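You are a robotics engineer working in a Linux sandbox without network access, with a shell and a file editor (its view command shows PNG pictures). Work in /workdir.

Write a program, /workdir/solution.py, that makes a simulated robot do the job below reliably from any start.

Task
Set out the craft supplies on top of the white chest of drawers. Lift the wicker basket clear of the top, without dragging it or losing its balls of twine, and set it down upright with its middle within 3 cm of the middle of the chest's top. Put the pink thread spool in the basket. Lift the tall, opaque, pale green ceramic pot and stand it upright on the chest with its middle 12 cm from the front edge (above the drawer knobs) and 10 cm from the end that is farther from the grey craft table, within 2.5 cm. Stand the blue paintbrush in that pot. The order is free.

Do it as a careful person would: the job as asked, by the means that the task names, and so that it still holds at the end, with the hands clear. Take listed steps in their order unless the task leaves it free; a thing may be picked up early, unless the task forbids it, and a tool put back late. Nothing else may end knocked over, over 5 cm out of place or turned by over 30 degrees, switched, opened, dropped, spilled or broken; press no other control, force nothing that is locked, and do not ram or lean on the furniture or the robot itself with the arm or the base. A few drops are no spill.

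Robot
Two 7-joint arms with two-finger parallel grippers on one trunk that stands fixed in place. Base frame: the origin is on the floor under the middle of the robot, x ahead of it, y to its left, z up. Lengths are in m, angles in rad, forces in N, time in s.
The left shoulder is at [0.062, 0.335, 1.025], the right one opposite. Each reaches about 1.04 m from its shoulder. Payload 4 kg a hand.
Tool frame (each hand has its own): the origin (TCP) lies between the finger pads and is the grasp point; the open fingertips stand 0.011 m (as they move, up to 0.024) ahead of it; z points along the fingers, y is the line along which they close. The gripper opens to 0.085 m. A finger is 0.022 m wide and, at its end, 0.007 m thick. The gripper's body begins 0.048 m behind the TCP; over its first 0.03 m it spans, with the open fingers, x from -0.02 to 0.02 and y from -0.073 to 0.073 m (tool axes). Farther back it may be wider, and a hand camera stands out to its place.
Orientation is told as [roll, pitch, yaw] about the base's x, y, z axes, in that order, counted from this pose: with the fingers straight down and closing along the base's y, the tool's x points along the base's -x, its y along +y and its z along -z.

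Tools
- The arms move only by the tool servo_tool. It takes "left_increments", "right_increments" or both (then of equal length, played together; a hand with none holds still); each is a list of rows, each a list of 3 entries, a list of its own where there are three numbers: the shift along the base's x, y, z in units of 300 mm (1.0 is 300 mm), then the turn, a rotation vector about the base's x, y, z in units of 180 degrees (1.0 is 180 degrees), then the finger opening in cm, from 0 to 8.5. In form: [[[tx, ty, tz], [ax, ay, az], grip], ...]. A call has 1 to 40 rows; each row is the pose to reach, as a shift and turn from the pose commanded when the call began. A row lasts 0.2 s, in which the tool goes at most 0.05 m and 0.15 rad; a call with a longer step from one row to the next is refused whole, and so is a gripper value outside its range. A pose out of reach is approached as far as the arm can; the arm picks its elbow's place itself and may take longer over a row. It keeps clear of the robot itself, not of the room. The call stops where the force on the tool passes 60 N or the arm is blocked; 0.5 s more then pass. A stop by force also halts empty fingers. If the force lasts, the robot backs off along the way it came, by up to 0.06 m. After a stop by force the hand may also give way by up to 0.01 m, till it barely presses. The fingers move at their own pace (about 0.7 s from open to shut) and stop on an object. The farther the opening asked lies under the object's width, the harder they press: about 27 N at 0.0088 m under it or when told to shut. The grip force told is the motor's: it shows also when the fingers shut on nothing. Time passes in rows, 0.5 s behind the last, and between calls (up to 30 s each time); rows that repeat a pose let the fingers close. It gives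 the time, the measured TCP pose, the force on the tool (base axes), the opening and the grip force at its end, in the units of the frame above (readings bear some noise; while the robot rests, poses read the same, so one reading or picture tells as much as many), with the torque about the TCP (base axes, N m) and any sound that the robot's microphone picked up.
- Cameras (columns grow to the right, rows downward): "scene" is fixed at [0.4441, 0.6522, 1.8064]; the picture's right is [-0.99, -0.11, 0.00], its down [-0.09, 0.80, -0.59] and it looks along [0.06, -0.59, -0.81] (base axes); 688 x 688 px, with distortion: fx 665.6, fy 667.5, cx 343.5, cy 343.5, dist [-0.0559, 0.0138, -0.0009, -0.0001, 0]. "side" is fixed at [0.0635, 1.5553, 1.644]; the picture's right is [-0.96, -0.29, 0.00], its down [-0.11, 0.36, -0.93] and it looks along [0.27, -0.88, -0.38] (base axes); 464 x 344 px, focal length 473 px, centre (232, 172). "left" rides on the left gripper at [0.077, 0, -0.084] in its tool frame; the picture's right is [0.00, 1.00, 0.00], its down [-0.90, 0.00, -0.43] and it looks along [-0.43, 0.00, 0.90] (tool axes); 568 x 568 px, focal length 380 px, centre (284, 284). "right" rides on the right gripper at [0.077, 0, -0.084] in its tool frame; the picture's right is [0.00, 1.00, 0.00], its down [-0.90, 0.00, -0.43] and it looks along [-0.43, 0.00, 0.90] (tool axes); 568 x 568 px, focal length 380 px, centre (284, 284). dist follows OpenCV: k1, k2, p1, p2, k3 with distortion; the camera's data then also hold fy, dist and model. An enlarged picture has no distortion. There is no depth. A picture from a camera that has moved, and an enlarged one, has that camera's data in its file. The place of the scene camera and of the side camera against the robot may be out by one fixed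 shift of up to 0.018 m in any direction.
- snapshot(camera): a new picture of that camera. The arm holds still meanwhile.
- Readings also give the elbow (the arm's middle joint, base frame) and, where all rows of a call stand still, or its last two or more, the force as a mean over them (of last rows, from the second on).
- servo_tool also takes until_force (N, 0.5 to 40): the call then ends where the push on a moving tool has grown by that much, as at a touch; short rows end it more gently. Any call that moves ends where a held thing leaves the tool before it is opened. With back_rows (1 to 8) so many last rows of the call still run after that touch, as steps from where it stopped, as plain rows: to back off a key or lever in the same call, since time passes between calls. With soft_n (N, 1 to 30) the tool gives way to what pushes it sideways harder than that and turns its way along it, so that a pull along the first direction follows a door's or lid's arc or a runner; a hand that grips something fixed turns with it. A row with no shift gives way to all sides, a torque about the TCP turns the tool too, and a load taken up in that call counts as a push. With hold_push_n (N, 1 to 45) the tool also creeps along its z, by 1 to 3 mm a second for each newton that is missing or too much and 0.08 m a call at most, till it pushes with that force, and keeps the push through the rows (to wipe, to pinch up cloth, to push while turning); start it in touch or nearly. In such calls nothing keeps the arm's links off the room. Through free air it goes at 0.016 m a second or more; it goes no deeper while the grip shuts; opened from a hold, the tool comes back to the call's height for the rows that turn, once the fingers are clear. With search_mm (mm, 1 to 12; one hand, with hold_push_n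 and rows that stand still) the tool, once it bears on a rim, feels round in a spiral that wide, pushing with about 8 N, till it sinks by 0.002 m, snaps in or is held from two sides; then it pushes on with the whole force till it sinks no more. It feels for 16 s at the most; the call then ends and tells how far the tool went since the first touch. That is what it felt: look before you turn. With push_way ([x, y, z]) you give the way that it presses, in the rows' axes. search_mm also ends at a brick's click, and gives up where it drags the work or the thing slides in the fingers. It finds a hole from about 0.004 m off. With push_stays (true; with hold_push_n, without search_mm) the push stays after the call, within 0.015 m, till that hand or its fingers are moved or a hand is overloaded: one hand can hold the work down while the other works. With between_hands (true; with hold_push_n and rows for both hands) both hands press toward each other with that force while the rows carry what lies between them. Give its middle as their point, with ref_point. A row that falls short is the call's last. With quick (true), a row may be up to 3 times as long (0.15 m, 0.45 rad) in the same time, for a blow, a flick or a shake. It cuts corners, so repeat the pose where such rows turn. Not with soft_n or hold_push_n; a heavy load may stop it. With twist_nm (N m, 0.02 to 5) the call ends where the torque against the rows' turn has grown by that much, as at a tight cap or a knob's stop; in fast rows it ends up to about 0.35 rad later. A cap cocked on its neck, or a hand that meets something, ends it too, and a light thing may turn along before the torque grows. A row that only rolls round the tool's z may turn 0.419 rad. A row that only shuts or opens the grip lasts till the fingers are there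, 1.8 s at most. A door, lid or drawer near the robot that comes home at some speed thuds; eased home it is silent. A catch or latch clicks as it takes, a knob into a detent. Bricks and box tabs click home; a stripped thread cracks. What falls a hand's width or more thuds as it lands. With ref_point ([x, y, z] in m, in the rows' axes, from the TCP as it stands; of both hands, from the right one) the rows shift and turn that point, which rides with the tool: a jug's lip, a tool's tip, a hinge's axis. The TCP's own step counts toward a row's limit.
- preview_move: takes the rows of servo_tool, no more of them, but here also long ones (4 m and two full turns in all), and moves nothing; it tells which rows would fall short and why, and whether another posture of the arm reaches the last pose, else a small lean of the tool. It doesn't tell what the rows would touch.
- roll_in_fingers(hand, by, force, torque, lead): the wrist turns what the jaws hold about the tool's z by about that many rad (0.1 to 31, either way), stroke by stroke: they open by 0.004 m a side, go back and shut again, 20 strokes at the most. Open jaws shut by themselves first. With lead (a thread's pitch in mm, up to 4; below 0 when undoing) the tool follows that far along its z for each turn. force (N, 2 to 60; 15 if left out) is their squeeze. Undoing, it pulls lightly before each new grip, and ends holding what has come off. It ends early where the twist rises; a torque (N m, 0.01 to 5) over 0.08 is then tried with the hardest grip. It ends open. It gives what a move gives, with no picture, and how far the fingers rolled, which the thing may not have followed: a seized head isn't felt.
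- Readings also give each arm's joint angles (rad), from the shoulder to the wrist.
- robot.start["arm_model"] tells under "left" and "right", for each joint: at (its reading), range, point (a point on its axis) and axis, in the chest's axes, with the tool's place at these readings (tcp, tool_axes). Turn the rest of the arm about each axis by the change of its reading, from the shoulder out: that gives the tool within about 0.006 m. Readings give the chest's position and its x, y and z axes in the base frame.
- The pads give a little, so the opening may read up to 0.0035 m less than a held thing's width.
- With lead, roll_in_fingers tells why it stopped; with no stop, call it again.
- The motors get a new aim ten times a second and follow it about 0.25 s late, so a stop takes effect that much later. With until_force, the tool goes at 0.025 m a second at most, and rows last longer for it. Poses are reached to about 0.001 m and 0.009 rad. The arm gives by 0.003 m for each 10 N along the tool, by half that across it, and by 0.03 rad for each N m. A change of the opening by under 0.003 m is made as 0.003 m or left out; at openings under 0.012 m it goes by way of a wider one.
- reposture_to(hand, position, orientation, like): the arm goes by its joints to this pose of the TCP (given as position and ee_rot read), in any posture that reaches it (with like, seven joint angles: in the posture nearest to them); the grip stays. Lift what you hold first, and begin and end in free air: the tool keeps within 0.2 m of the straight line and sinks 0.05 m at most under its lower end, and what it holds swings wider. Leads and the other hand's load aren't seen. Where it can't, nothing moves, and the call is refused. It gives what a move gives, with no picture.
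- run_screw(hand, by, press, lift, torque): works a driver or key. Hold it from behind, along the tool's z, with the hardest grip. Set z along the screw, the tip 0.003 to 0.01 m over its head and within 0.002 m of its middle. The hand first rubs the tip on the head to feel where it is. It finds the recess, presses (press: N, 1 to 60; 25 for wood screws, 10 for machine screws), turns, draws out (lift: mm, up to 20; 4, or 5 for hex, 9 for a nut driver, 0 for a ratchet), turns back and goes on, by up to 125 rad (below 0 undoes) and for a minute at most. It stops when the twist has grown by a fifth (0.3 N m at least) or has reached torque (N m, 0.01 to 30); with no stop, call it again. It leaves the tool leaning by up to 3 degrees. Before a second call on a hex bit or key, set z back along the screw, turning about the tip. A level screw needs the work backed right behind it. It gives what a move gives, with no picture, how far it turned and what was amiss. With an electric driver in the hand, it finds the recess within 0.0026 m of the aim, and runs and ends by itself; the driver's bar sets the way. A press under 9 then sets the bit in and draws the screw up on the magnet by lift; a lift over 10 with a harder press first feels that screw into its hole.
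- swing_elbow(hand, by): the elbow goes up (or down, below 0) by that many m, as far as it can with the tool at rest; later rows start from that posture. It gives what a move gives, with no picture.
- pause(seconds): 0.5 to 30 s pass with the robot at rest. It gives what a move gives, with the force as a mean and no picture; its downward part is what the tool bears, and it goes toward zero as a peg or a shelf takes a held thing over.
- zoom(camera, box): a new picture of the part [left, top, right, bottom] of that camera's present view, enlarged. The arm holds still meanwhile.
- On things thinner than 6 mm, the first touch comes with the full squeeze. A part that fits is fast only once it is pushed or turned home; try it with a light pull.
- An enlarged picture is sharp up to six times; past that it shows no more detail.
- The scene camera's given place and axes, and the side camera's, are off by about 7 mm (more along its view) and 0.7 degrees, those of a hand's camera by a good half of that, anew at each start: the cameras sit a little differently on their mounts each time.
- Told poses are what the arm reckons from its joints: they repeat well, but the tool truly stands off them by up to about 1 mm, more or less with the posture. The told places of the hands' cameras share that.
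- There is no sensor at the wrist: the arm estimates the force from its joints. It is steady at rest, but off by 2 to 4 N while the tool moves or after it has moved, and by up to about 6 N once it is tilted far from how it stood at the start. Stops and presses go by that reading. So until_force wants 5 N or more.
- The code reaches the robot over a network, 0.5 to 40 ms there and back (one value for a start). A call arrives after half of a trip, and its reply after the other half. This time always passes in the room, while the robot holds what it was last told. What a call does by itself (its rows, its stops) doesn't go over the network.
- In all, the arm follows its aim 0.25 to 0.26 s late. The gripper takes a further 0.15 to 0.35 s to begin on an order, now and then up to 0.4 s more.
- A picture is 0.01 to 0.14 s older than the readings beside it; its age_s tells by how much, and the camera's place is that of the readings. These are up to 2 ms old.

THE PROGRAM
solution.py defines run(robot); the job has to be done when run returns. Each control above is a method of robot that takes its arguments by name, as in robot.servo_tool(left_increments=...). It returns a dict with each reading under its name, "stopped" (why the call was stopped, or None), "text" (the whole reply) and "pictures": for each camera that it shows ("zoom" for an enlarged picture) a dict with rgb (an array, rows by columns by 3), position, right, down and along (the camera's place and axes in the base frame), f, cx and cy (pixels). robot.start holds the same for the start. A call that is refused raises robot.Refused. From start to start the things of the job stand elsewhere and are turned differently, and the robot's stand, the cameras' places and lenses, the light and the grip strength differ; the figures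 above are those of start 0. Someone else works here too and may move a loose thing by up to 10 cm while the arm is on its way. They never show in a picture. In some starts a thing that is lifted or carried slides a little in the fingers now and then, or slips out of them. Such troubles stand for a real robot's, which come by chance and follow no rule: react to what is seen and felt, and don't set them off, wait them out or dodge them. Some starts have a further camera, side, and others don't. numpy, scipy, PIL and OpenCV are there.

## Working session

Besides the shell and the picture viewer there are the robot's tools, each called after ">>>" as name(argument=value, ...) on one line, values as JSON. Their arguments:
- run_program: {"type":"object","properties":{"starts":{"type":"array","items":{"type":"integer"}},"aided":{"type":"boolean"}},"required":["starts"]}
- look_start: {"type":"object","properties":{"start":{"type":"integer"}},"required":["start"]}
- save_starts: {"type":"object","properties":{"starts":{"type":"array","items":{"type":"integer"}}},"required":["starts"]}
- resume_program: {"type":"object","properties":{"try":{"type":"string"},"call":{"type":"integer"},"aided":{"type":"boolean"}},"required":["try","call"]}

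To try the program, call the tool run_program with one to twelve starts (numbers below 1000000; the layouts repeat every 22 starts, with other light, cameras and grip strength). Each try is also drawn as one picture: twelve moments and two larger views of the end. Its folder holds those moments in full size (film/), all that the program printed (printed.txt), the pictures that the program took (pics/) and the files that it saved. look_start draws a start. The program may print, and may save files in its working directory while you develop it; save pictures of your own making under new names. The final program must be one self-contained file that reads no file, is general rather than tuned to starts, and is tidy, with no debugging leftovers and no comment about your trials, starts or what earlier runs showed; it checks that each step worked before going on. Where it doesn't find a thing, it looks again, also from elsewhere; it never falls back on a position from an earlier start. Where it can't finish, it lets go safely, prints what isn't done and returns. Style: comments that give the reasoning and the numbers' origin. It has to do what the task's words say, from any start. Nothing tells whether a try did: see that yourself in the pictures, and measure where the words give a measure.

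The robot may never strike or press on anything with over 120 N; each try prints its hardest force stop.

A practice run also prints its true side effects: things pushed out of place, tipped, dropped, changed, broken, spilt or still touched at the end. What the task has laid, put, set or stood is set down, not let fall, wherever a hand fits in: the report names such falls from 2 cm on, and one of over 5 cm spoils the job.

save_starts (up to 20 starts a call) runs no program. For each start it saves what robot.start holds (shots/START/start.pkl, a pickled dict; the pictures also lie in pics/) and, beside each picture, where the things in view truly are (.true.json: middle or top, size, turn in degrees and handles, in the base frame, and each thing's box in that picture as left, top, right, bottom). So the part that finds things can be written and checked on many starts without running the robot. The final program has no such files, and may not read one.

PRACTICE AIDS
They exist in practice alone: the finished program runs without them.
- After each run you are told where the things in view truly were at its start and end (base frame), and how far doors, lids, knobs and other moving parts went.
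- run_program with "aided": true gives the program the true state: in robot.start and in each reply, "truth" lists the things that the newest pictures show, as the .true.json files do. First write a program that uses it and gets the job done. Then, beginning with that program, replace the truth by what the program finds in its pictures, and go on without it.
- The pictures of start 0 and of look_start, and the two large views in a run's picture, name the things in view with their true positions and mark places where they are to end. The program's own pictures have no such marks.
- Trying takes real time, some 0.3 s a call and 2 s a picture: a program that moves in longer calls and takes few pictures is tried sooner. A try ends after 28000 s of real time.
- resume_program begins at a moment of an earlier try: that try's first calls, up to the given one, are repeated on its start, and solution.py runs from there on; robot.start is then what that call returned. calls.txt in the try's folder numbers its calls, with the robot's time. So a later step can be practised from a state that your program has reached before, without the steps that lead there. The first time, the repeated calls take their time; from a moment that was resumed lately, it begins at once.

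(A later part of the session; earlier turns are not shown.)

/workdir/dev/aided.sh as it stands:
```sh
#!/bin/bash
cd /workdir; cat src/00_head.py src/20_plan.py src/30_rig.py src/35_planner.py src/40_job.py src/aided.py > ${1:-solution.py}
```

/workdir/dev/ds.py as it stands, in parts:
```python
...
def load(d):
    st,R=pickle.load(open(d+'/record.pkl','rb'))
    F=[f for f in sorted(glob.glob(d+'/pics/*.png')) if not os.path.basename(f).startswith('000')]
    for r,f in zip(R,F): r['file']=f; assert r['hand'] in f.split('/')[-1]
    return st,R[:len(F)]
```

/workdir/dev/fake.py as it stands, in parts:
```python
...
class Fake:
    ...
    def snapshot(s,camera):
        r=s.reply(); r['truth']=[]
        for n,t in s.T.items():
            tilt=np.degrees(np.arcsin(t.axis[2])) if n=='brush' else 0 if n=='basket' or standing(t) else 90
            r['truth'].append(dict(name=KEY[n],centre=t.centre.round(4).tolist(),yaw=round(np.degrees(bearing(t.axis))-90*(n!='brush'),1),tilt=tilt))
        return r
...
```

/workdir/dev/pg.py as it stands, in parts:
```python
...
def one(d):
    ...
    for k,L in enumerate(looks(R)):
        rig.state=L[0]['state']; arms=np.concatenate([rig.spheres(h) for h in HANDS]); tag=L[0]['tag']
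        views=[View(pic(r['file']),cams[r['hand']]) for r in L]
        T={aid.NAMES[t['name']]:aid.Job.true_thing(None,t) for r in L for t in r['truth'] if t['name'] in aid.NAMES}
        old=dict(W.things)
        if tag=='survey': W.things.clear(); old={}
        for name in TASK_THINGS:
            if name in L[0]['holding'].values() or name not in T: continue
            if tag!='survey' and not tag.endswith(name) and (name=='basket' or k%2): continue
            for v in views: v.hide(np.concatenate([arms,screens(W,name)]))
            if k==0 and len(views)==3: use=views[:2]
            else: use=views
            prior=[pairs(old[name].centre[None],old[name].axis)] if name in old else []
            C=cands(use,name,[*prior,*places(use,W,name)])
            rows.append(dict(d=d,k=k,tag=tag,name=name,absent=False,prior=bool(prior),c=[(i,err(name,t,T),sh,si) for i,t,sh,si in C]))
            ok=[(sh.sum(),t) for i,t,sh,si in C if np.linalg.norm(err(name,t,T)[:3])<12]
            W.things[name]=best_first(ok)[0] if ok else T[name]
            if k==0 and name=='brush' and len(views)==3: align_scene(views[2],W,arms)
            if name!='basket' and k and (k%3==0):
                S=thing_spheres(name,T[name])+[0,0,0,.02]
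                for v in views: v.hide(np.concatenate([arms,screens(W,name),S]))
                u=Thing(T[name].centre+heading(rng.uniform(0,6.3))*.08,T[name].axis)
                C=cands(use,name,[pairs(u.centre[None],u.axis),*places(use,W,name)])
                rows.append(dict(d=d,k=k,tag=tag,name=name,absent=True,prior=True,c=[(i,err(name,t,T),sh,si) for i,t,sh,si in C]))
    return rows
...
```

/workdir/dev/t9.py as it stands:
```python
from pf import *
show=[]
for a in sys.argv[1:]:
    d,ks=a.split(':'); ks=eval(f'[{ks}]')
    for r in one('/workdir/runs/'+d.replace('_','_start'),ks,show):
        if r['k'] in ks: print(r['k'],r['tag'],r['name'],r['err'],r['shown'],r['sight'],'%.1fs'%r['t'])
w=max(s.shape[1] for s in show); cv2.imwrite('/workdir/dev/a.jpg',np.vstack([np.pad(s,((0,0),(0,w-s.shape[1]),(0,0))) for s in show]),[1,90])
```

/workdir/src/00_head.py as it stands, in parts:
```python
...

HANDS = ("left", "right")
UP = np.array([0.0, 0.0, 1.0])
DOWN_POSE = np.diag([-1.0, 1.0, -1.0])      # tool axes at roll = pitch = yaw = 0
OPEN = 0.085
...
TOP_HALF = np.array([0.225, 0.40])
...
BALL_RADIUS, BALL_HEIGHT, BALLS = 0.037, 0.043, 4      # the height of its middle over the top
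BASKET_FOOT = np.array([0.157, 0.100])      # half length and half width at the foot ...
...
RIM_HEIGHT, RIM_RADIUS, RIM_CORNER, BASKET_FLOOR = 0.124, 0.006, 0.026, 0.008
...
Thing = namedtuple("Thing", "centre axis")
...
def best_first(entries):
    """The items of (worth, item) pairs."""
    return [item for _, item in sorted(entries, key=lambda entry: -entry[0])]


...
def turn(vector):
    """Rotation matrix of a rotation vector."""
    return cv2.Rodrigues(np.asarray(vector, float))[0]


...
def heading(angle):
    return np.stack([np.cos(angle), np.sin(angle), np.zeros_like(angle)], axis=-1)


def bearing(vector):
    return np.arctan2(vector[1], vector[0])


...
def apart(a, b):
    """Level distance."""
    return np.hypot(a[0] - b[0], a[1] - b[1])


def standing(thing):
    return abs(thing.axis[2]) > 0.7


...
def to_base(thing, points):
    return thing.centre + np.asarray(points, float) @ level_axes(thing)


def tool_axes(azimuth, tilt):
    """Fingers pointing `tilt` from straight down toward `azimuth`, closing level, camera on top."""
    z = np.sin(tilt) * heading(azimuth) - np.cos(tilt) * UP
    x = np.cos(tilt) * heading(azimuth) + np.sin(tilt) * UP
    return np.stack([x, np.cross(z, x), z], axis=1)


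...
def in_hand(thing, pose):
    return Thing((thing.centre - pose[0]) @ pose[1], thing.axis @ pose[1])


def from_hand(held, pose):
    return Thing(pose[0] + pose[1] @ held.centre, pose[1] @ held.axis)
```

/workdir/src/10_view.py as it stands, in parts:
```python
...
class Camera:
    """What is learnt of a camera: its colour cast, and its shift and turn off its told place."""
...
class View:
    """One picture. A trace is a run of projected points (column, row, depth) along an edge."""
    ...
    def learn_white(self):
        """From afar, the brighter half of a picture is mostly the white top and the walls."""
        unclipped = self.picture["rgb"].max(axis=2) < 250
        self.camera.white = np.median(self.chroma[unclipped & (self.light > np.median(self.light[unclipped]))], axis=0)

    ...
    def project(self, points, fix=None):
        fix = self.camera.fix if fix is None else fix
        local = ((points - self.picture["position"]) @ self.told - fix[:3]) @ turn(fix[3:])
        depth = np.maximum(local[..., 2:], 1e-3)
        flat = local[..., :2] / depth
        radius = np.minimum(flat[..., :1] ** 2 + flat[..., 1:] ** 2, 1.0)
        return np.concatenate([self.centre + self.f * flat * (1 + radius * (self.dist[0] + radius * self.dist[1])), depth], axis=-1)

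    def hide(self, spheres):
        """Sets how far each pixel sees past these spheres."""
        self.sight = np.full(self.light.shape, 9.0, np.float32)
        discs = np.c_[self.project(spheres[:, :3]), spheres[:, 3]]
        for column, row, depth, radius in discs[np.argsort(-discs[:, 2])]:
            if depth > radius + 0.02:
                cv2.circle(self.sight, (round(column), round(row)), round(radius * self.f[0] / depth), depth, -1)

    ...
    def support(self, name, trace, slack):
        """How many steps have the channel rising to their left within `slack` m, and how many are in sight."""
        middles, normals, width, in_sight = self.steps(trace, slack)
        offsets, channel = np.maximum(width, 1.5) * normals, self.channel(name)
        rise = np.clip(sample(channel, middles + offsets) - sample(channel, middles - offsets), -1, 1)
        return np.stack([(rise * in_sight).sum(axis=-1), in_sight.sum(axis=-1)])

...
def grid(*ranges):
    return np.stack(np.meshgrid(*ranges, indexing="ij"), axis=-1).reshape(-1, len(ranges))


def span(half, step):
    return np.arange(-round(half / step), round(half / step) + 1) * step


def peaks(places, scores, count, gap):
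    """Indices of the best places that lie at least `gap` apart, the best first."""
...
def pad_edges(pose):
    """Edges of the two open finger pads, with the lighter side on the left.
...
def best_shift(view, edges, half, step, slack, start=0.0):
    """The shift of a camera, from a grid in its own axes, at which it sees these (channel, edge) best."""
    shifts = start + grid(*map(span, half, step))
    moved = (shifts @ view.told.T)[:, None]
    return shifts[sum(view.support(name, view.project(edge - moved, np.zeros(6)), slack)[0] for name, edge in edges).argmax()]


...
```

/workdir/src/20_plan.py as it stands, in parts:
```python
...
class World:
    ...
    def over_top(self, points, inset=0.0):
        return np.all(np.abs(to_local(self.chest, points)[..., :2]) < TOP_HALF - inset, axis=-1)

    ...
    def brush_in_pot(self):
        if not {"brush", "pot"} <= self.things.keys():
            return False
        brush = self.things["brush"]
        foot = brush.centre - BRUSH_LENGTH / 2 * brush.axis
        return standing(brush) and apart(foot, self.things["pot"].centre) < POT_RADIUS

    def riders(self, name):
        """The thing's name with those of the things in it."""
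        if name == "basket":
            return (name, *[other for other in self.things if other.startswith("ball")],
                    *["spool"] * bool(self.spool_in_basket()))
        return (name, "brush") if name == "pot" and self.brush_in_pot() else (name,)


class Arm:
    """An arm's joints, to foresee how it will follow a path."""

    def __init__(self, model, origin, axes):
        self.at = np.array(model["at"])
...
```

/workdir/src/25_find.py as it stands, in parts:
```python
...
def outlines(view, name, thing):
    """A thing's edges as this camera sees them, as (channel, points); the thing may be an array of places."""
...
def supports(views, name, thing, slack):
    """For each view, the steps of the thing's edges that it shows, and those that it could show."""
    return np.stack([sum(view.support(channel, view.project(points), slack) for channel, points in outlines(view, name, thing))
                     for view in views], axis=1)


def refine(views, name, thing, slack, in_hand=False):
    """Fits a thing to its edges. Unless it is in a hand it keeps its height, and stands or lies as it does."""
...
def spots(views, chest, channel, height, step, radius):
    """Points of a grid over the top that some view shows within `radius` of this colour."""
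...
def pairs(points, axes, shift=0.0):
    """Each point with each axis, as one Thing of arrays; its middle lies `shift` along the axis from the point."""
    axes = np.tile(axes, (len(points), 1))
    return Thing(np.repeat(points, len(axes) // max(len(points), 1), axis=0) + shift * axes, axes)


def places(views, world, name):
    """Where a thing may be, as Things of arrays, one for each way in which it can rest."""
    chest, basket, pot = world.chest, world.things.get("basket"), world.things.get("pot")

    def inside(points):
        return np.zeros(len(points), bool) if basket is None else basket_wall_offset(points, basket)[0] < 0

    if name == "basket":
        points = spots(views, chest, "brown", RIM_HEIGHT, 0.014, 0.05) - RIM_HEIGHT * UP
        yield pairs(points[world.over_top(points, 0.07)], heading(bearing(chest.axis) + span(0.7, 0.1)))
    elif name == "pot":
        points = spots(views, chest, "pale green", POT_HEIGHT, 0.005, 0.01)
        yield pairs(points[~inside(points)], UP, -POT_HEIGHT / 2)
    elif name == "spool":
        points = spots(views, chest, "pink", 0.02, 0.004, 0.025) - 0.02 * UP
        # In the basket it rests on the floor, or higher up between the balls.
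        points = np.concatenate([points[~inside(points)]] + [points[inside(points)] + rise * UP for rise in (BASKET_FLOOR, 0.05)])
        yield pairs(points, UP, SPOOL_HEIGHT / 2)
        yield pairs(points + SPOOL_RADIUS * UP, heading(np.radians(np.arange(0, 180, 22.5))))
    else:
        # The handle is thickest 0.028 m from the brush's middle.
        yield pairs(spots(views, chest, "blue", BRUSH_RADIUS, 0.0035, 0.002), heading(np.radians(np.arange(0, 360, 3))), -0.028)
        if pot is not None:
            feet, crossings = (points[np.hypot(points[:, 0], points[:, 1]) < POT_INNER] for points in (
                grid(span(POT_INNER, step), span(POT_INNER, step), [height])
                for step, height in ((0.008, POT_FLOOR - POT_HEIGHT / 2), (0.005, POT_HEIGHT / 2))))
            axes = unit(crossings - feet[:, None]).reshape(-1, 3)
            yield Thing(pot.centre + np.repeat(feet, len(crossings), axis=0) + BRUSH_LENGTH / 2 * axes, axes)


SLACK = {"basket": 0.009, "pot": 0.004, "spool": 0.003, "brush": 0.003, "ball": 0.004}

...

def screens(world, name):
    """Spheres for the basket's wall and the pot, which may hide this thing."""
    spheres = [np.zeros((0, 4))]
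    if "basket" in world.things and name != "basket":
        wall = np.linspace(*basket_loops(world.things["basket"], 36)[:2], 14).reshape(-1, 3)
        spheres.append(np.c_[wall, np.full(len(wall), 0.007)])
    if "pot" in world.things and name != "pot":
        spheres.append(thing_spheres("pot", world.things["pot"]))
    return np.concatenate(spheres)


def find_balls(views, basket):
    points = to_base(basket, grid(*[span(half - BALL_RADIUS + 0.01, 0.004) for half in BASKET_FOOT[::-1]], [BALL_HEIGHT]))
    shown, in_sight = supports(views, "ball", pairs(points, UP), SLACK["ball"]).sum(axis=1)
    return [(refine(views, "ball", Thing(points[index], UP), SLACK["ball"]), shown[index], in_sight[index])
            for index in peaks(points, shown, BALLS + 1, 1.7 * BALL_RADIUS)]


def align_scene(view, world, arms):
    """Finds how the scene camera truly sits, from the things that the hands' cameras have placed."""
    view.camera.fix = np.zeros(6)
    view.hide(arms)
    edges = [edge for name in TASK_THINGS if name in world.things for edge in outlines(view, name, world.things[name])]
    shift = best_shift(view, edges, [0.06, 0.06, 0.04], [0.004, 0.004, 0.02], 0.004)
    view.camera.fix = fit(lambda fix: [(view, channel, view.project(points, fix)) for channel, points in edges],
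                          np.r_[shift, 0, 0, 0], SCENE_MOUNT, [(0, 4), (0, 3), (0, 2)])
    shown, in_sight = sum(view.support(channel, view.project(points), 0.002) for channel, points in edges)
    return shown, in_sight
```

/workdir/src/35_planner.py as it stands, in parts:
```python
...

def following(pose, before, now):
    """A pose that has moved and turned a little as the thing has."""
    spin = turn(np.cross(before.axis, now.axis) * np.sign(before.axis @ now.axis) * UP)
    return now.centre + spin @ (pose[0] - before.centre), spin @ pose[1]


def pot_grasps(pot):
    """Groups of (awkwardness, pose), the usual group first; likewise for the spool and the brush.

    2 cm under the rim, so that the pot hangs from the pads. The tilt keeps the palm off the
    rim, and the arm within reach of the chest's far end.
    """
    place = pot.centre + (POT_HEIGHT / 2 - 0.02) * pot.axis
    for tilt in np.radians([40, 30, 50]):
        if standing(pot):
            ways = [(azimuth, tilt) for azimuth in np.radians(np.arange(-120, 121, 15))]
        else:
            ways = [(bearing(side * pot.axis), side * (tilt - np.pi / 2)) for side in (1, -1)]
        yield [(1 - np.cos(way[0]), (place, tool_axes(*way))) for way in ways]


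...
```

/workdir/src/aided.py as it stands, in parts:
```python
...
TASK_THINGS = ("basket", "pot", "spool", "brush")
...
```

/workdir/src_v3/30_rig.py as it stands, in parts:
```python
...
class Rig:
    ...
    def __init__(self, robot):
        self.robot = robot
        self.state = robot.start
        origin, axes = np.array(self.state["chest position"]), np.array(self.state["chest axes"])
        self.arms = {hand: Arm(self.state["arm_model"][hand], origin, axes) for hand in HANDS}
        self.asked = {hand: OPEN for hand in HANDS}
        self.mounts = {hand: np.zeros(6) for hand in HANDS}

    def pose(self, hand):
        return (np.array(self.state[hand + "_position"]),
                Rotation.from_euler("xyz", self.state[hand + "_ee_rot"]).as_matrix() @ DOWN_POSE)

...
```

```bash
cd /workdir; cat > dev/an3.py <<'E'
import sys,pickle,numpy as np,collections
np.set_printoptions(precision=2,suppress=True,linewidth=220)
rows=pickle.load(open(sys.argv[1],'rb'))
TOT=dict(basket=80,pot=36,spool=38,brush=46)
G=collections.defaultdict(list)
for r in rows:
    C=r['c']; name=r['name']
    if not C: G[name,'none' ,r['absent']].append(0); continue
    i,e,sh,si=max(C,key=lambda c:c[2].sum()*(1.2 if c[0]==0 and r['prior'] else 1))
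    ev=(sh/np.maximum(si,.5*TOT[name])).max(); ev2=sh.sum()/(si.sum()+.5*TOT[name])
    good=np.linalg.norm(e[:2])<12 and not r['absent']
    kind='survey' if r['tag']=='survey' else 'target' if r['tag'].endswith(name) else 'other'
    G[name,kind if good else 'FALSE',r['absent']].append((ev,ev2,sh.sum()))
    if not good and not r['absent'] and ev>.25: print(r['d'][-12:],r['k'],r['tag'],name,i,e,sh,si,round(ev,2))
    if good and kind!='other' and ev<.33 : print('  weak',r['d'][-12:],r['k'],r['tag'],name,i,e,sh,si,round(ev,2))
for k in sorted(G):
    A=np.array(G[k])
    if A.ndim==1: print(k,len(A)); continue
    P=[50,90,99,100] if k[1]=='FALSE' else [0,1,10,50]
    print(k,len(A),*np.percentile(A,P,axis=0).T)
E
python dev/an3.py dev/rows3.pkl
```

```text
  weak s/011_start3 1 confirm spool spool 0 [ 0.27 -0.15  0.5   0.  ] [12.03] [38.] 0.32
  weak s/011_start3 2 confirm spool spool 0 [-0.03 -0.15  0.5   0.  ] [11.97] [38.] 0.31
  weak /011_start13 1 confirm spool spool 0 [ 0.66 -0.41  0.5   0.  ] [12.09] [38.] 0.32
  weak /011_start13 2 confirm spool spool 0 [ 0.39 -0.12  0.5   0.  ] [11.93] [38.] 0.31
  weak /011_start14 1 confirm spool spool 0 [ 0.77 -0.21  0.5   0.  ] [12.] [38.] 0.32
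/011_start14 5 survey spool 0 [-24.83  -5.31  42.5    0.  ] [19.31  0.  ] [38.  0.] 0.51
/011_start14 10 survey spool 0 [-24.87  -5.03  42.5    0.  ] [18.92  0.  ] [38.  0.] 0.5
/011_start14 15 survey spool 0 [-24.85  -5.1   42.5    0.  ] [20.86  0.  ] [38.  0.] 0.55
/011_start14 15 survey brush 1 [-25.7    1.16   8.07  55.57] [ 0.   14.55] [ 0. 31.] 0.47
/011_start14 19 survey brush 1 [-29.63   1.24  14.11  35.94] [ 0.   14.58] [ 0. 32.] 0.46
  weak /011_start15 2 confirm spool spool 0 [ 0.74 -1.29  0.5   0.  ] [12.02] [38.] 0.32
  weak /011_start15 3 confirm spool spool 0 [ 0.51 -0.84  0.5   0.  ] [12.] [38.] 0.32
/011_start15 6 confirm pot pot 1 [ -6.48 -11.84  -0.     0.  ] [20.97] [36.] 0.58
  weak /011_start16 2 confirm spool spool 0 [ 0.94 -0.44  0.5   0.  ] [11.95] [38.] 0.31
  weak /011_start16 3 confirm spool spool 0 [ 1.15 -0.47  0.5   0.  ] [12.] [38.] 0.32
/011_start16 6 confirm pot spool 2 [-18.59   3.39  -7.    90.  ] [13.87] [33.] 0.42
/011_start16 8 confirm pot spool 2 [-55.     8.05  -7.    90.  ] [9.1] [27.] 0.34
  weak /011_start17 2 confirm spool spool 0 [0.95 0.42 0.5  0.  ] [12.] [38.] 0.32
  weak /011_start17 3 confirm spool spool 0 [1.01 0.35 0.5  0.  ] [12.] [38.] 0.32
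  weak /011_start17 5 survey spool 1 [2.15 2.45 0.   1.85] [11.81 11.62] [38. 38.] 0.31
  weak /011_start17 20 confirm basket basket 0 [0.96 0.87 0.   0.04] [ 3.74 11.74] [17. 14.] 0.29
  weak /011_start18 1 confirm spool spool 0 [0.64 0.16 0.5  0.  ] [12.01] [38.] 0.32
  weak /011_start18 2 confirm spool spool 0 [0.65 0.06 0.5  0.  ] [12.01] [38.] 0.32
  weak /011_start18 23 confirm basket basket 0 [0.84 0.44 0.   0.23] [ 9.83 12.36] [23. 14.] 0.31
  weak /011_start19 1 confirm spool spool 0 [ 0.67 -0.57  0.5   0.  ] [12.02] [38.] 0.32
  weak /011_start19 2 confirm spool spool 0 [ 0.77 -0.55  0.5   0.  ] [12.01] [38.] 0.32
  weak /011_start20 2 confirm spool spool 0 [ 1.14 -1.4   0.5   0.  ] [12.04] [38.] 0.32
  weak /011_start20 3 confirm spool spool 0 [ 1.47 -1.29  0.5   0.  ] [12.03] [38.] 0.32
/011_start20 10 confirm brush spool 2 [1468.9  -238.13  860.     51.22] [9.54] [38.] 0.25
/011_start20 22 confirm basket spool 2 [1693.64 -286.88  868.     81.45] [4.77 3.7 ] [15. 31.] 0.25
  weak /011_start21 1 confirm spool spool 0 [ 0.12 -0.42  0.5   0.  ] [12.05] [38.] 0.32
  weak /011_start21 18 confirm basket basket 0 [-6.64  1.18  0.    1.36] [10.84 10.61] [13. 13.] 0.27
  weak s/012_start2 1 confirm spool spool 0 [0.91 0.42 0.5  0.  ] [12.] [38.] 0.32
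  weak s/012_start2 2 confirm spool spool 0 [1.04 0.53 0.5  0.  ] [11.96] [38.] 0.31
  weak s/012_start3 1 confirm spool spool 0 [0.56 0.11 0.5  0.  ] [12.03] [38.] 0.32
  weak s/012_start3 4 confirm spool spool 0 [ 0.24 -0.2   0.5   0.  ] [11.99] [38.] 0.32
  weak s/012_start3 5 confirm spool spool 0 [ 0.43 -0.26  0.5   0.  ] [12.01] [38.] 0.32
  weak /012_start11 1 confirm spool spool 0 [ 1.1  -0.68  0.    0.  ] [12.] [38.] 0.32
  weak /012_start11 2 confirm spool spool 0 [ 1.22 -0.86  0.    0.  ] [12.] [38.] 0.32
  weak /012_start15 5 confirm spool spool 0 [ 0.98 -0.26  0.5   0.  ] [12.] [38.] 0.32
  weak /012_start15 6 confirm spool spool 0 [ 1.34 -0.65  0.5   0.  ] [12.] [38.] 0.32
  weak /012_start17 2 confirm spool spool 0 [0.59 0.14 0.5  0.  ] [12.] [38.] 0.32
  weak /012_start17 3 confirm spool spool 0 [0.52 0.03 0.5  0.  ] [11.99] [38.] 0.32
/014_start25 16 confirm basket pot 1 [ 37.68 160.76  -0.     0.  ] [0.   0.   4.66] [ 0.  0. 14.] 0.26
/014_start28 18 confirm basket brush 2 [-8.4  35.48  9.07 44.55] [ 0.    0.   11.16] [ 0.  0. 22.] 0.49
  weak /014_start31 3 confirm spool spool 0 [ 0.08 -0.65  0.5   0.  ] [11.99  9.89] [38. 37.] 0.32
('basket', 'survey', False) 181 [0.79 0.81 0.86 0.89] [0.56 0.57 0.59 0.67] [ 82.11  82.99  89.99 155.14]
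('basket', 'target', False) 88 [0.27 0.29 0.44 0.83] [0.22 0.27 0.34 0.57] [15.48 17.15 22.76 69.02]
('brush', 'FALSE', False) 31 [0.13 0.24 0.48 0.49] [0.08 0.14 0.27 0.27] [ 3.99  7.19 14.57 14.58]
('brush', 'FALSE', True) 142 [0.14 0.52 0.68 0.7 ] [0.08 0.27 0.37 0.4 ] [ 4.46 14.   20.81 21.46]
('brush', 'other', False) 179 [0.  0.  0.  0.6] [0.   0.   0.   0.38] [ 0.    0.    0.   23.95]
('brush', 'survey', False) 179 [0.43 0.47 0.56 0.69] [0.3  0.33 0.38 0.48] [17.99 19.75 27.35 58.56]
('brush', 'target', False) 97 [0.4  0.51 0.56 0.84] [0.27 0.34 0.4  0.52] [18.33 23.28 32.82 45.65]
('pot', 'FALSE', False) 39 [0.02 0.14 0.46 0.58] [0.01 0.08 0.3  0.39] [ 0.3   3.08 15.65 20.97]
('pot', 'FALSE', True) 134 [0.39 0.67 0.74 0.77] [0.24 0.43 0.49 0.51] [14.58 28.97 35.51 37.5 ]
('pot', 'other', False) 158 [0.  0.  0.  0.4] [0.   0.   0.   0.27] [ 0.   0.   0.  14.4]
('pot', 'survey', False) 181 [0.33 0.34 0.39 0.46] [0.22 0.23 0.27 0.32] [12.07 12.46 14.85 25.22]
('pot', 'target', False) 101 [0.36 0.36 0.39 0.65] [0.2  0.22 0.26 0.41] [13.79 14.56 16.82 25.39]
('spool', 'FALSE', False) 13 [0.25 0.51 0.54 0.55] [0.16 0.34 0.36 0.37] [ 9.41 19.23 20.67 20.86]
('spool', 'FALSE', True) 180 [0.31 0.73 0.86 0.88] [0.17 0.43 0.56 0.57] [12.96 31.42 42.36 44.2 ]
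('spool', 'none', False) 6
('spool', 'other', False) 140 [-0.    0.    0.    0.46] [-0.    0.    0.    0.29] [-0.    0.    0.   16.75]
('spool', 'survey', False) 170 [0.31 0.36 0.49 0.56] [0.25 0.25 0.36 0.42] [17.   20.08 28.07 44.18]
('spool', 'target', False) 221 [0.31 0.31 0.32 0.59] [0.21 0.21 0.21 0.39] [11.93 11.96 12.02 36.7 ]
```

```bash
cd /workdir; python - <<'E'
s=open('dev/pg.py').read()
s=s.replace("""                for v in views: v.hide(np.concatenate([arms,screens(W,name),S]))
""","""                for v in views:
                    v.hide(S); m=v.sight<8; v.hide(np.concatenate([arms,screens(W,name)])); v.sight[m]=0
""").replace("if tag!='survey' and not tag.endswith(name) and (name=='basket' or k%2): continue","if tag!='survey' and (name=='basket' or k%3): continue")
open('dev/pg.py','w').write(s)
E
time python dev/pg.py "01[134]" dev/rows4.pkl; python dev/an3.py dev/rows4.pkl | grep True
```

```text
('brush', 'FALSE', True) 211 [0.04 0.14 0.23 0.24] [0.03 0.06 0.12 0.13] [1.33 4.58 7.16 8.29]
('pot', 'FALSE', True) 195 [0.   0.03 0.07 0.12] [0.   0.01 0.03 0.04] [0.08 0.89 1.64 2.6 ]
('spool', 'FALSE', True) 214 [0.2  0.37 0.46 0.52] [0.09 0.19 0.25 0.31] [ 6.04 11.79 17.67 19.93]
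real	5m35.593s
user	10m14.597s
sys	0m32.564s
```

```bash
cd /workdir; cat > /tmp/a.py <<'E'
import pickle,numpy as np
np.set_printoptions(precision=1,suppress=True,linewidth=220)
rows=pickle.load(open('dev/rows4.pkl','rb'))
for r in rows:
    if r['absent'] and r['name']=='spool' and r['c']:
        i,e,sh,si=max(r['c'],key=lambda c:c[2].sum())
        ev=(sh/np.maximum(si,19)).max()
        if ev>.33: print(r['d'][-12:],r['k'],r['tag'],i,e,sh,si,round(ev,2))
E
python /tmp/a.py; python dev/t9.py 014_33:0,1 | tail -12
```

```text
/011_start13 15 survey 2 [-18.5  27.9  35.   90. ] [ 0.6 11.6] [26. 29.] 0.4
/011_start14 15 survey 1 [  7.2 -35.    0.5   0. ] [9.7 0. ] [26. 16.] 0.37
/011_start15 21 survey 2 [-33.   15.8  35.   90. ] [0.  9.7] [ 0. 27.] 0.36
/011_start16 15 survey 1 [  1.4 -36.    0.5   0. ] [11.6  0. ] [26. 16.] 0.45
/011_start18 15 survey 1 [10.2 35.7  0.5  0. ] [1.8 6.9] [20. 19.] 0.36
/011_start18 24 survey 2 [-24.7  27.9  35.   90. ] [ 0. 12.] [ 3. 36.] 0.33
/013_start22 3 confirm spool 1 [  9.  -35.5   0.5   0. ] [10.   0.7] [25. 21.] 0.4
/013_start22 30 confirm spool 1 [-29.4  14.7   7.5  90. ] [9.9 5.9] [20. 23.] 0.49
/013_start22 42 confirm spool 1 [-30.   18.4   7.5  90. ] [ 9.1 10.8] [21. 25.] 0.43
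/013_start22 51 survey 2 [-34.  -25.1   0.   29.8] [0.7 9.9 0. ] [29. 28. 27.] 0.35
/013_start22 54 confirm spool 1 [-29.8  15.4   7.5  90. ] [9.4 8.4] [21. 25.] 0.45
/013_start22 66 confirm spool 1 [-27.5  19.    7.5  90. ] [7.1 5.2] [20. 23.] 0.36
/013_start22 75 survey 1 [-33.1 -29.5   7.5  90. ] [ 9.9 -1.8 -0.3] [28. 20. 29.] 0.35
/013_start22 90 confirm spool 1 [-29.2  22.4   7.5  90. ] [8.8 5.1] [23. 26.] 0.38
/013_start23 3 confirm spool 1 [ 8.4 35.2  0.5  0. ] [8.8 0. ] [25. 10.] 0.35
/013_start23 30 survey 1 [ 21.7 -31.5   0.5   0. ] [-1.4  5.5  7.8] [25. 29. 20.] 0.39
/013_start23 33 confirm basket 1 [-32.7  -7.8  42.5   0. ] [8.2 0.  1.4] [22.  0. 25.] 0.37
/013_start24 27 confirm spool 1 [ 0.8 33.5  7.5 90. ] [ 9. -0.] [21.  7.] 0.43
/013_start24 30 confirm spool 1 [-13.4 -36.6   7.5  90. ] [ 7.  -1.7] [21. 21.] 0.33
/013_start24 39 confirm spool 1 [ 10.6 -32.1   7.5  90. ] [ 8.5 -1.5] [22. 17.] 0.38
/013_start24 51 confirm spool 1 [ 0.9 34.   7.5 90. ] [9.1 0. ] [21.  9.] 0.43
/013_start24 75 confirm spool 1 [ 1.8 34.   7.5 90. ] [ 8.9 -0. ] [21.  7.] 0.43
/013_start24 87 confirm spool 1 [ 2.3 31.8  7.5 90. ] [7.1 0.1] [20.  7.] 0.35
/013_start24 90 confirm spool 1 [-13.3 -36.3   7.5  90. ] [ 7.  -0.6] [21. 22.] 0.33
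/014_start28 6 confirm pot 1 [ 27.4 -37.8   0.5   0. ] [0.  9.4] [ 6. 28.] 0.33
/014_start28 9 above top 1 [-11.8 -35.6   0.5   0. ] [0. 8.] [ 0. 24.] 0.33
/014_start28 15 survey 1 [-35.3 -17.7  42.5   0. ] [ 0.   0.  10.7] [ 6.  0. 31.] 0.34
/014_start32 3 confirm spool 1 [ 7.7 36.2  0.5  0. ] [10.1  0.1] [24. 10.] 0.42
/014_start32 18 survey 1 [  2.1 -39.5   0.5   0. ] [10.9  0.   6.2] [28. 16. 22.] 0.39
/014_start32 21 confirm basket 2 [  46.9 -118.4   -7.    90. ] [9.6 3.7 1.4] [22. 30. 27.] 0.43
/014_start33 3 confirm spool 1 [ 5.5 37.1  0.5  0. ] [ 8.1 -0. ] [24. 20.] 0.34
/014_start33 18 confirm basket 2 [  47.4 -119.9   -7.    90. ] [10.8 -0.7  1.2] [25. 31. 28.] 0.43
/014_start34 6 confirm pot 1 [ 32.6 -29.5   0.5   0. ] [ 0. 12.] [ 4. 29.] 0.41
/014_start35 21 confirm basket 1 [-29.3  16.1  42.5   0. ] [ 0.  0. 10.] [ 7.  0. 16.] 0.52
/014_start36 3 confirm spool 1 [11.4 34.4  0.5  0. ] [9.6 0. ] [25. 14.] 0.39
/014_start36 6 confirm pot 1 [18.5 38.1 42.5  0. ] [0.  8.9] [ 0. 19.] 0.47
/014_start36 15 survey 1 [-12.8 -31.3  42.5   0. ] [-2.9  0.  10.3] [17.  0. 29.] 0.35
0 survey ball [-0.4 -2.3  0.   0. ] [65.7] [103.] 0.0s
0 survey ball [-0.2 -1.8  0.   0. ] [64.2] [94.] 0.0s
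0 survey ball [-0.2 -2.2  0.   0. ] [60.4] [97.] 0.0s
0 survey ball [ 0.4 -2.2  0.   0. ] [43.] [66.] 0.0s
0 survey ball5 [-1.5 63.7  0.   0. ] [14.] [108.] 0.0s
0 survey pot [ 1.1 -0.7 -0.   0. ] [16.2  0.  16.8] [36.  0. 36.] 0.1s
0 survey spool [ 0.9 -0.7  0.5  0. ] [13.2  7.1 22.6] [38.  9. 38.] 0.2s
0 survey brush [ 1.6 -2.7  0.   0.1] [27.4 29.6 27.7] [46. 46. 46.] 1.0s
1 confirm spool basket [-0.2 -1.3  0.   0.3] [ 0.  69.3] [ 0. 80.] 0.7s
1 confirm spool pot [ 0.6 -2.6 -0.   0. ] [-0.5 14.5] [ 9. 36.] 0.1s
1 confirm spool spool [ 0.5 -0.8  0.5  0. ] [12.  22.9] [38. 38.] 0.2s
1 confirm spool brush [ 0.8 -2.2  0.   0.8] [ 0.  30.7] [ 0. 46.] 0.5s
```

View /workdir/dev/a.jpg

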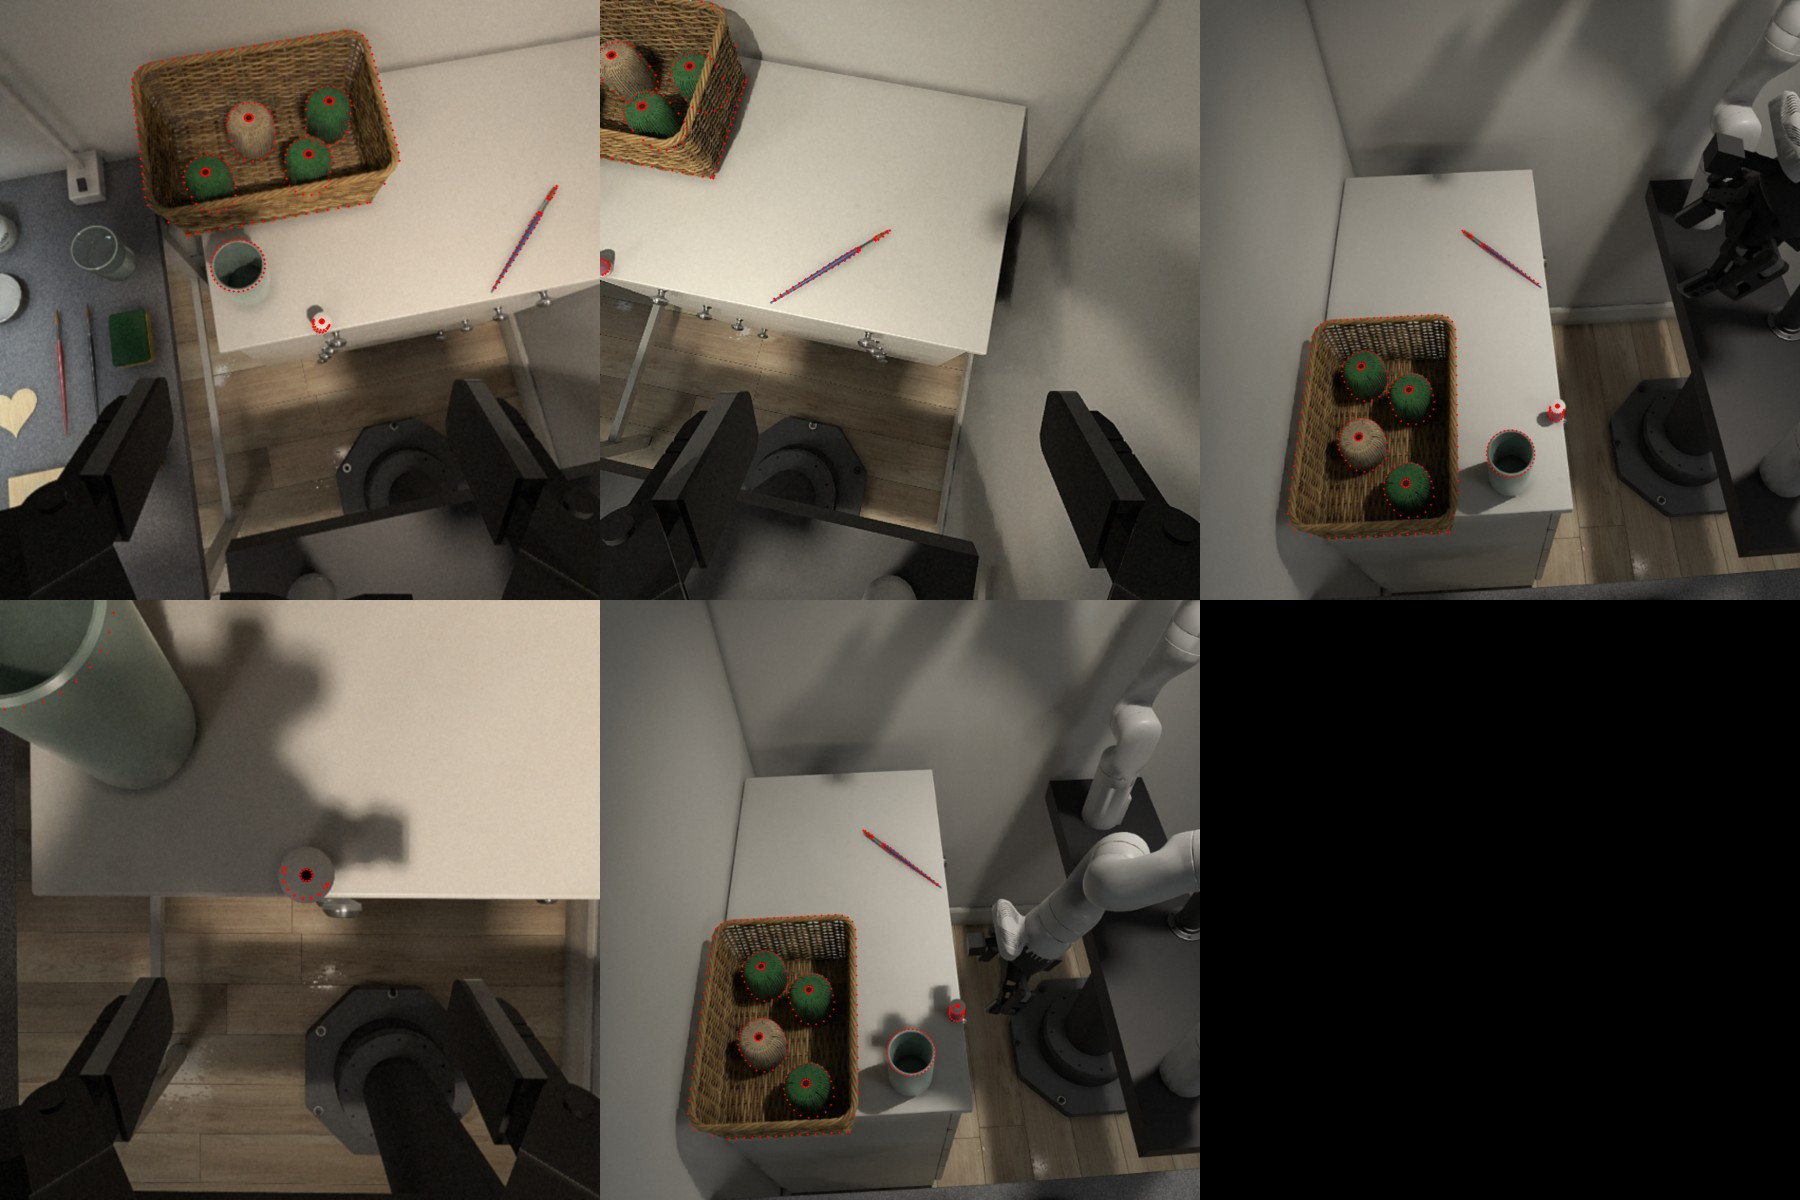

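```bash
cd /workdir; cp -r src src_v4; python - <<'E'
import re
def sub(f,a,b):
    s=open(f).read(); assert s.count(a)==1,(f,a,s.count(a)); open(f,'w').write(s.replace(a,b))
H='src/00_head.py'
sub(H,'HANDS = ("left", "right")\n','HANDS = ("left", "right")\nTASK_THINGS = ("basket", "pot", "spool", "brush")       # each may hide or hold those after it\n')
sub(H,'''    return Thing(pose[0] + pose[1] @ held.centre, pose[1] @ held.axis)
''','''    return Thing(pose[0] + held.centre @ pose[1].T, held.axis @ pose[1].T)


def following(pose, before, now):
    """A pose, or a thing's place, that has moved and turned a little as another thing has."""
    spin = turn(np.cross(before.axis, now.axis) * np.sign(before.axis @ now.axis) * UP)
    return now.centre + spin @ (pose[0] - before.centre), spin @ pose[1]
''')
P='src/35_planner.py'
s=open(P).read(); a=s.index('def following('); b=s.index('def pot_grasps'); open(P,'w').write(s[:a]+s[b:])
sub(P,'''        if standing(pot):
            ways = [(azimuth, tilt) for azimuth in np.radians(np.arange(-120, 121, 15))]
        else:
            ways = [(bearing(side * pot.axis), side * (tilt - np.pi / 2)) for side in (1, -1)]
        yield [(1 - np.cos(way[0]), (place, tool_axes(*way))) for way in ways]
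''','''        yield [(1 - np.cos(azimuth), (place, tool_axes(azimuth, tilt))) for azimuth in np.radians(np.arange(-120, 121, 15))]
''')
W='src/20_plan.py'
sub(W,'''        return (name, "brush") if name == "pot" and self.brush_in_pot() else (name,)
''','''        return (name, "brush") if name == "pot" and self.brush_in_pot() else (name,)

    def move_to(self, name, thing):
        """Notes a thing's new place; what is in it goes along."""
        self.things.update({rider: Thing(*following(self.things[rider], self.things[name], thing))
                            for rider in self.riders(name)[1:]}, **{name: thing})
''')
sub('src/30_rig.py','''        self.mounts = {hand: np.zeros(6) for hand in HANDS}
''','')
F='src/25_find.py'
sub(F,'''        points = spots(views, chest, "brown", RIM_HEIGHT, 0.014, 0.05) - RIM_HEIGHT * UP
        yield pairs(points[world.over_top(points, 0.07)], heading(bearing(chest.axis) + span(0.7, 0.1)))
''','''        points = to_base(chest, grid(*[span(half - 0.08, 0.014) for half in TOP_HALF], [0]))
        yield pairs(points, heading(bearing(chest.axis) + span(0.7, 0.1)))
''')
s=open(F).read(); a=s.index('SLACK = {')
s=s[:a]+'''def held_brush_places(held):
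    """Where the brush may be in the tool frame: turned by up to 30 degrees between the pads, and slid."""
    angle, slide, sink = grid(span(0.52, 0.02), span(0.04, 0.005), span(0.012, 0.004)).T[..., None]
    reach, across = held.centre @ held.axis, np.cross([0, 1, 0], held.axis)
    axes = np.cos(angle) * held.axis + np.sin(angle) * across
    return Thing(held.centre - reach * held.axis + sink * across + (reach + slide) * axes, axes)


# How far an edge may lie from where the nearest of the tried places puts it (m).
SLACK = {"basket": 0.009, "pot": 0.004, "spool": 0.003, "brush": 0.003, "ball": 0.004}

# The share of its edges that a thing has to show in one view. From straight above, a spool
# shows only its hole, which is 12 of its 38 steps; edges met by chance mostly cancel out.
CONVINCING = 0.27


def best_place(views, name, options, known=None, in_hand=False):
    """The place, of those in the options, at which the views show a thing best; None if none convinces.

    The known place counts a fifth more: a partly hidden thing fits in many places equally well.
    """
    options = [(1.0, option) for option in options if len(option.centre)]
    if known is not None:
        options.append((1.2, pairs(known.centre[None], known.axis)))
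    found = []
    for weight, option in options:
        best = supports(views, name, option, SLACK[name])[0].sum(axis=0).argmax()
        thing = refine(views, name, Thing(option.centre[best], option.axis[best]), SLACK[name], in_hand)
        shown, in_sight = supports(views, name, thing, SLACK[name] / 2)
        steps = sum(len(points) - 1 for _, points in outlines(views[0], name, thing))
        if (shown / np.maximum(in_sight, steps / 2)).max() > CONVINCING:
            found.append((weight * shown.sum(), thing))
    return best_first(found)[0] if found else None


'''+s[s.index('def screens'):s.index('def find_balls')]+'''def find_balls(views, basket):
    points = to_base(basket, grid(*[span(half - BALL_RADIUS + 0.01, 0.004) for half in BASKET_FOOT[::-1]], [BALL_HEIGHT]))
    shown = supports(views, "ball", pairs(points, UP), SLACK["ball"])[0].sum(axis=0)
    return [refine(views, "ball", Thing(points[index], UP), SLACK["ball"])
            for index in peaks(points, shown, BALLS, 1.7 * BALL_RADIUS)]


def align_scene(view, world):
    """Finds how the scene camera truly sits, from what the hands' cameras have placed; tells whether it did."""
    view.camera.fix = np.zeros(6)
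    edges = [edge for name in TASK_THINGS if name in world.things for edge in outlines(view, name, world.things[name])]
    shift = best_shift(view, edges, [0.06, 0.06, 0.04], [0.004, 0.004, 0.02], 0.004)
    view.camera.fix = fit(lambda fix: [(view, channel, view.project(points, fix)) for channel, points in edges],
                          np.r_[shift, 0, 0, 0], SCENE_MOUNT, [(0, 4), (0, 3), (0, 2)])
    shown, in_sight = sum(view.support(channel, view.project(points), 0.002) for channel, points in edges)
    return shown > 0.4 * in_sight
'''
open(F,'w').write(s)

open('src/32_eyes.py','w').write('''

class Eyes:
    """Takes pictures, and keeps the world up to date from them."""

    def __init__(self, rig, world):
        self.rig, self.world = rig, world
        self.cameras = {name: Camera() for name in (*HANDS, "scene")}
        self.pad_views = [(View(rig.state["pictures"][hand], self.cameras[hand]), pad_edges(rig.pose(hand))) for hand in HANDS]
        self.scene_aligned = False

    def view(self, name):
        view = View(self.rig.robot.snapshot(camera=name)["pictures"][name], self.cameras[name])
        if view.camera.white is None:
            view.learn_white()
        return self.screened([view], None)[0]

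    def views(self, hands):
        """New pictures from these hands, and from the scene camera once it is known how that sits."""
        return [self.view(name) for name in (*hands, *["scene"] * self.scene_aligned)]

    def screened(self, views, name):
        """The views, told what may hide this thing."""
        spheres = np.concatenate([*map(self.rig.spheres, HANDS), screens(self.world, name)])
        for view in views:
            view.hide(spheres)
        return views

    def find_chest(self, views):
        self.world.chest = find_chest(views, self.pad_views)

    def locate(self, views, name):
        """Where the views show a thing, or None."""
        return best_place(self.screened(views, name), name, places(views, self.world, name), self.world.things.get(name))

    def find_missing(self, views):
        """Adds the things that the world lacks and these views show."""
        things = self.world.things
        for name in TASK_THINGS:
            thing = None if name in things else self.locate(views, name)
            if thing is not None:
                things[name] = thing
                if name == "basket":
                    things.update({f"ball {k}": ball for k, ball in enumerate(find_balls(self.screened(views, "ball"), thing))})
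        # The basket and one more thing settle the scene camera well enough; then it helps to find them all.
        if not self.scene_aligned and "basket" in things and len(things) > BALLS + 1:
            scene = self.view("scene")
            self.scene_aligned = bool(align_scene(self.screened([scene], None)[0], self.world))
            if self.scene_aligned:
                self.find_missing([*views, scene])

    def notice(self, views, skip):
        """Notes which of the other things have been moved, and gives their names.

        Seen by one far camera, a thing may seem 0.008 m off; one inside another is not checked.
        """
        world, moved = self.world, []
        inside = [rider for name in world.things for rider in world.riders(name)[1:]]
        for name in TASK_THINGS:
            now = self.locate(views, name) if name in world.things and name not in (*skip, *inside) else None
            if now is not None and apart(now.centre, world.things[name].centre) > 0.015:
                world.move_to(name, now)
                moved.append(name)
        return moved

    def held_brush(self, views, pose, held):
        """The brush's place in the fingers; the place it had, if it does not show."""
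        options = [from_hand(held_brush_places(held), pose)]
        brush = best_place(self.screened(views, "brush"), "brush", options, from_hand(held, pose), in_hand=True)
        return held if brush is None else in_hand(brush, pose)
''')
E
sed -n '/^def screens/,/^def find_balls/p' src/25_find.py
```

```text
def screens(world, name):
    """Spheres for the basket's wall and the pot, which may hide this thing."""
    spheres = [np.zeros((0, 4))]
    if "basket" in world.things and name != "basket":
        wall = np.linspace(*basket_loops(world.things["basket"], 36)[:2], 14).reshape(-1, 3)
        spheres.append(np.c_[wall, np.full(len(wall), 0.007)])
    if "pot" in world.things and name != "pot":
        spheres.append(thing_spheres("pot", world.things["pot"]))
    return np.concatenate(spheres)


def find_balls(views, basket):
```

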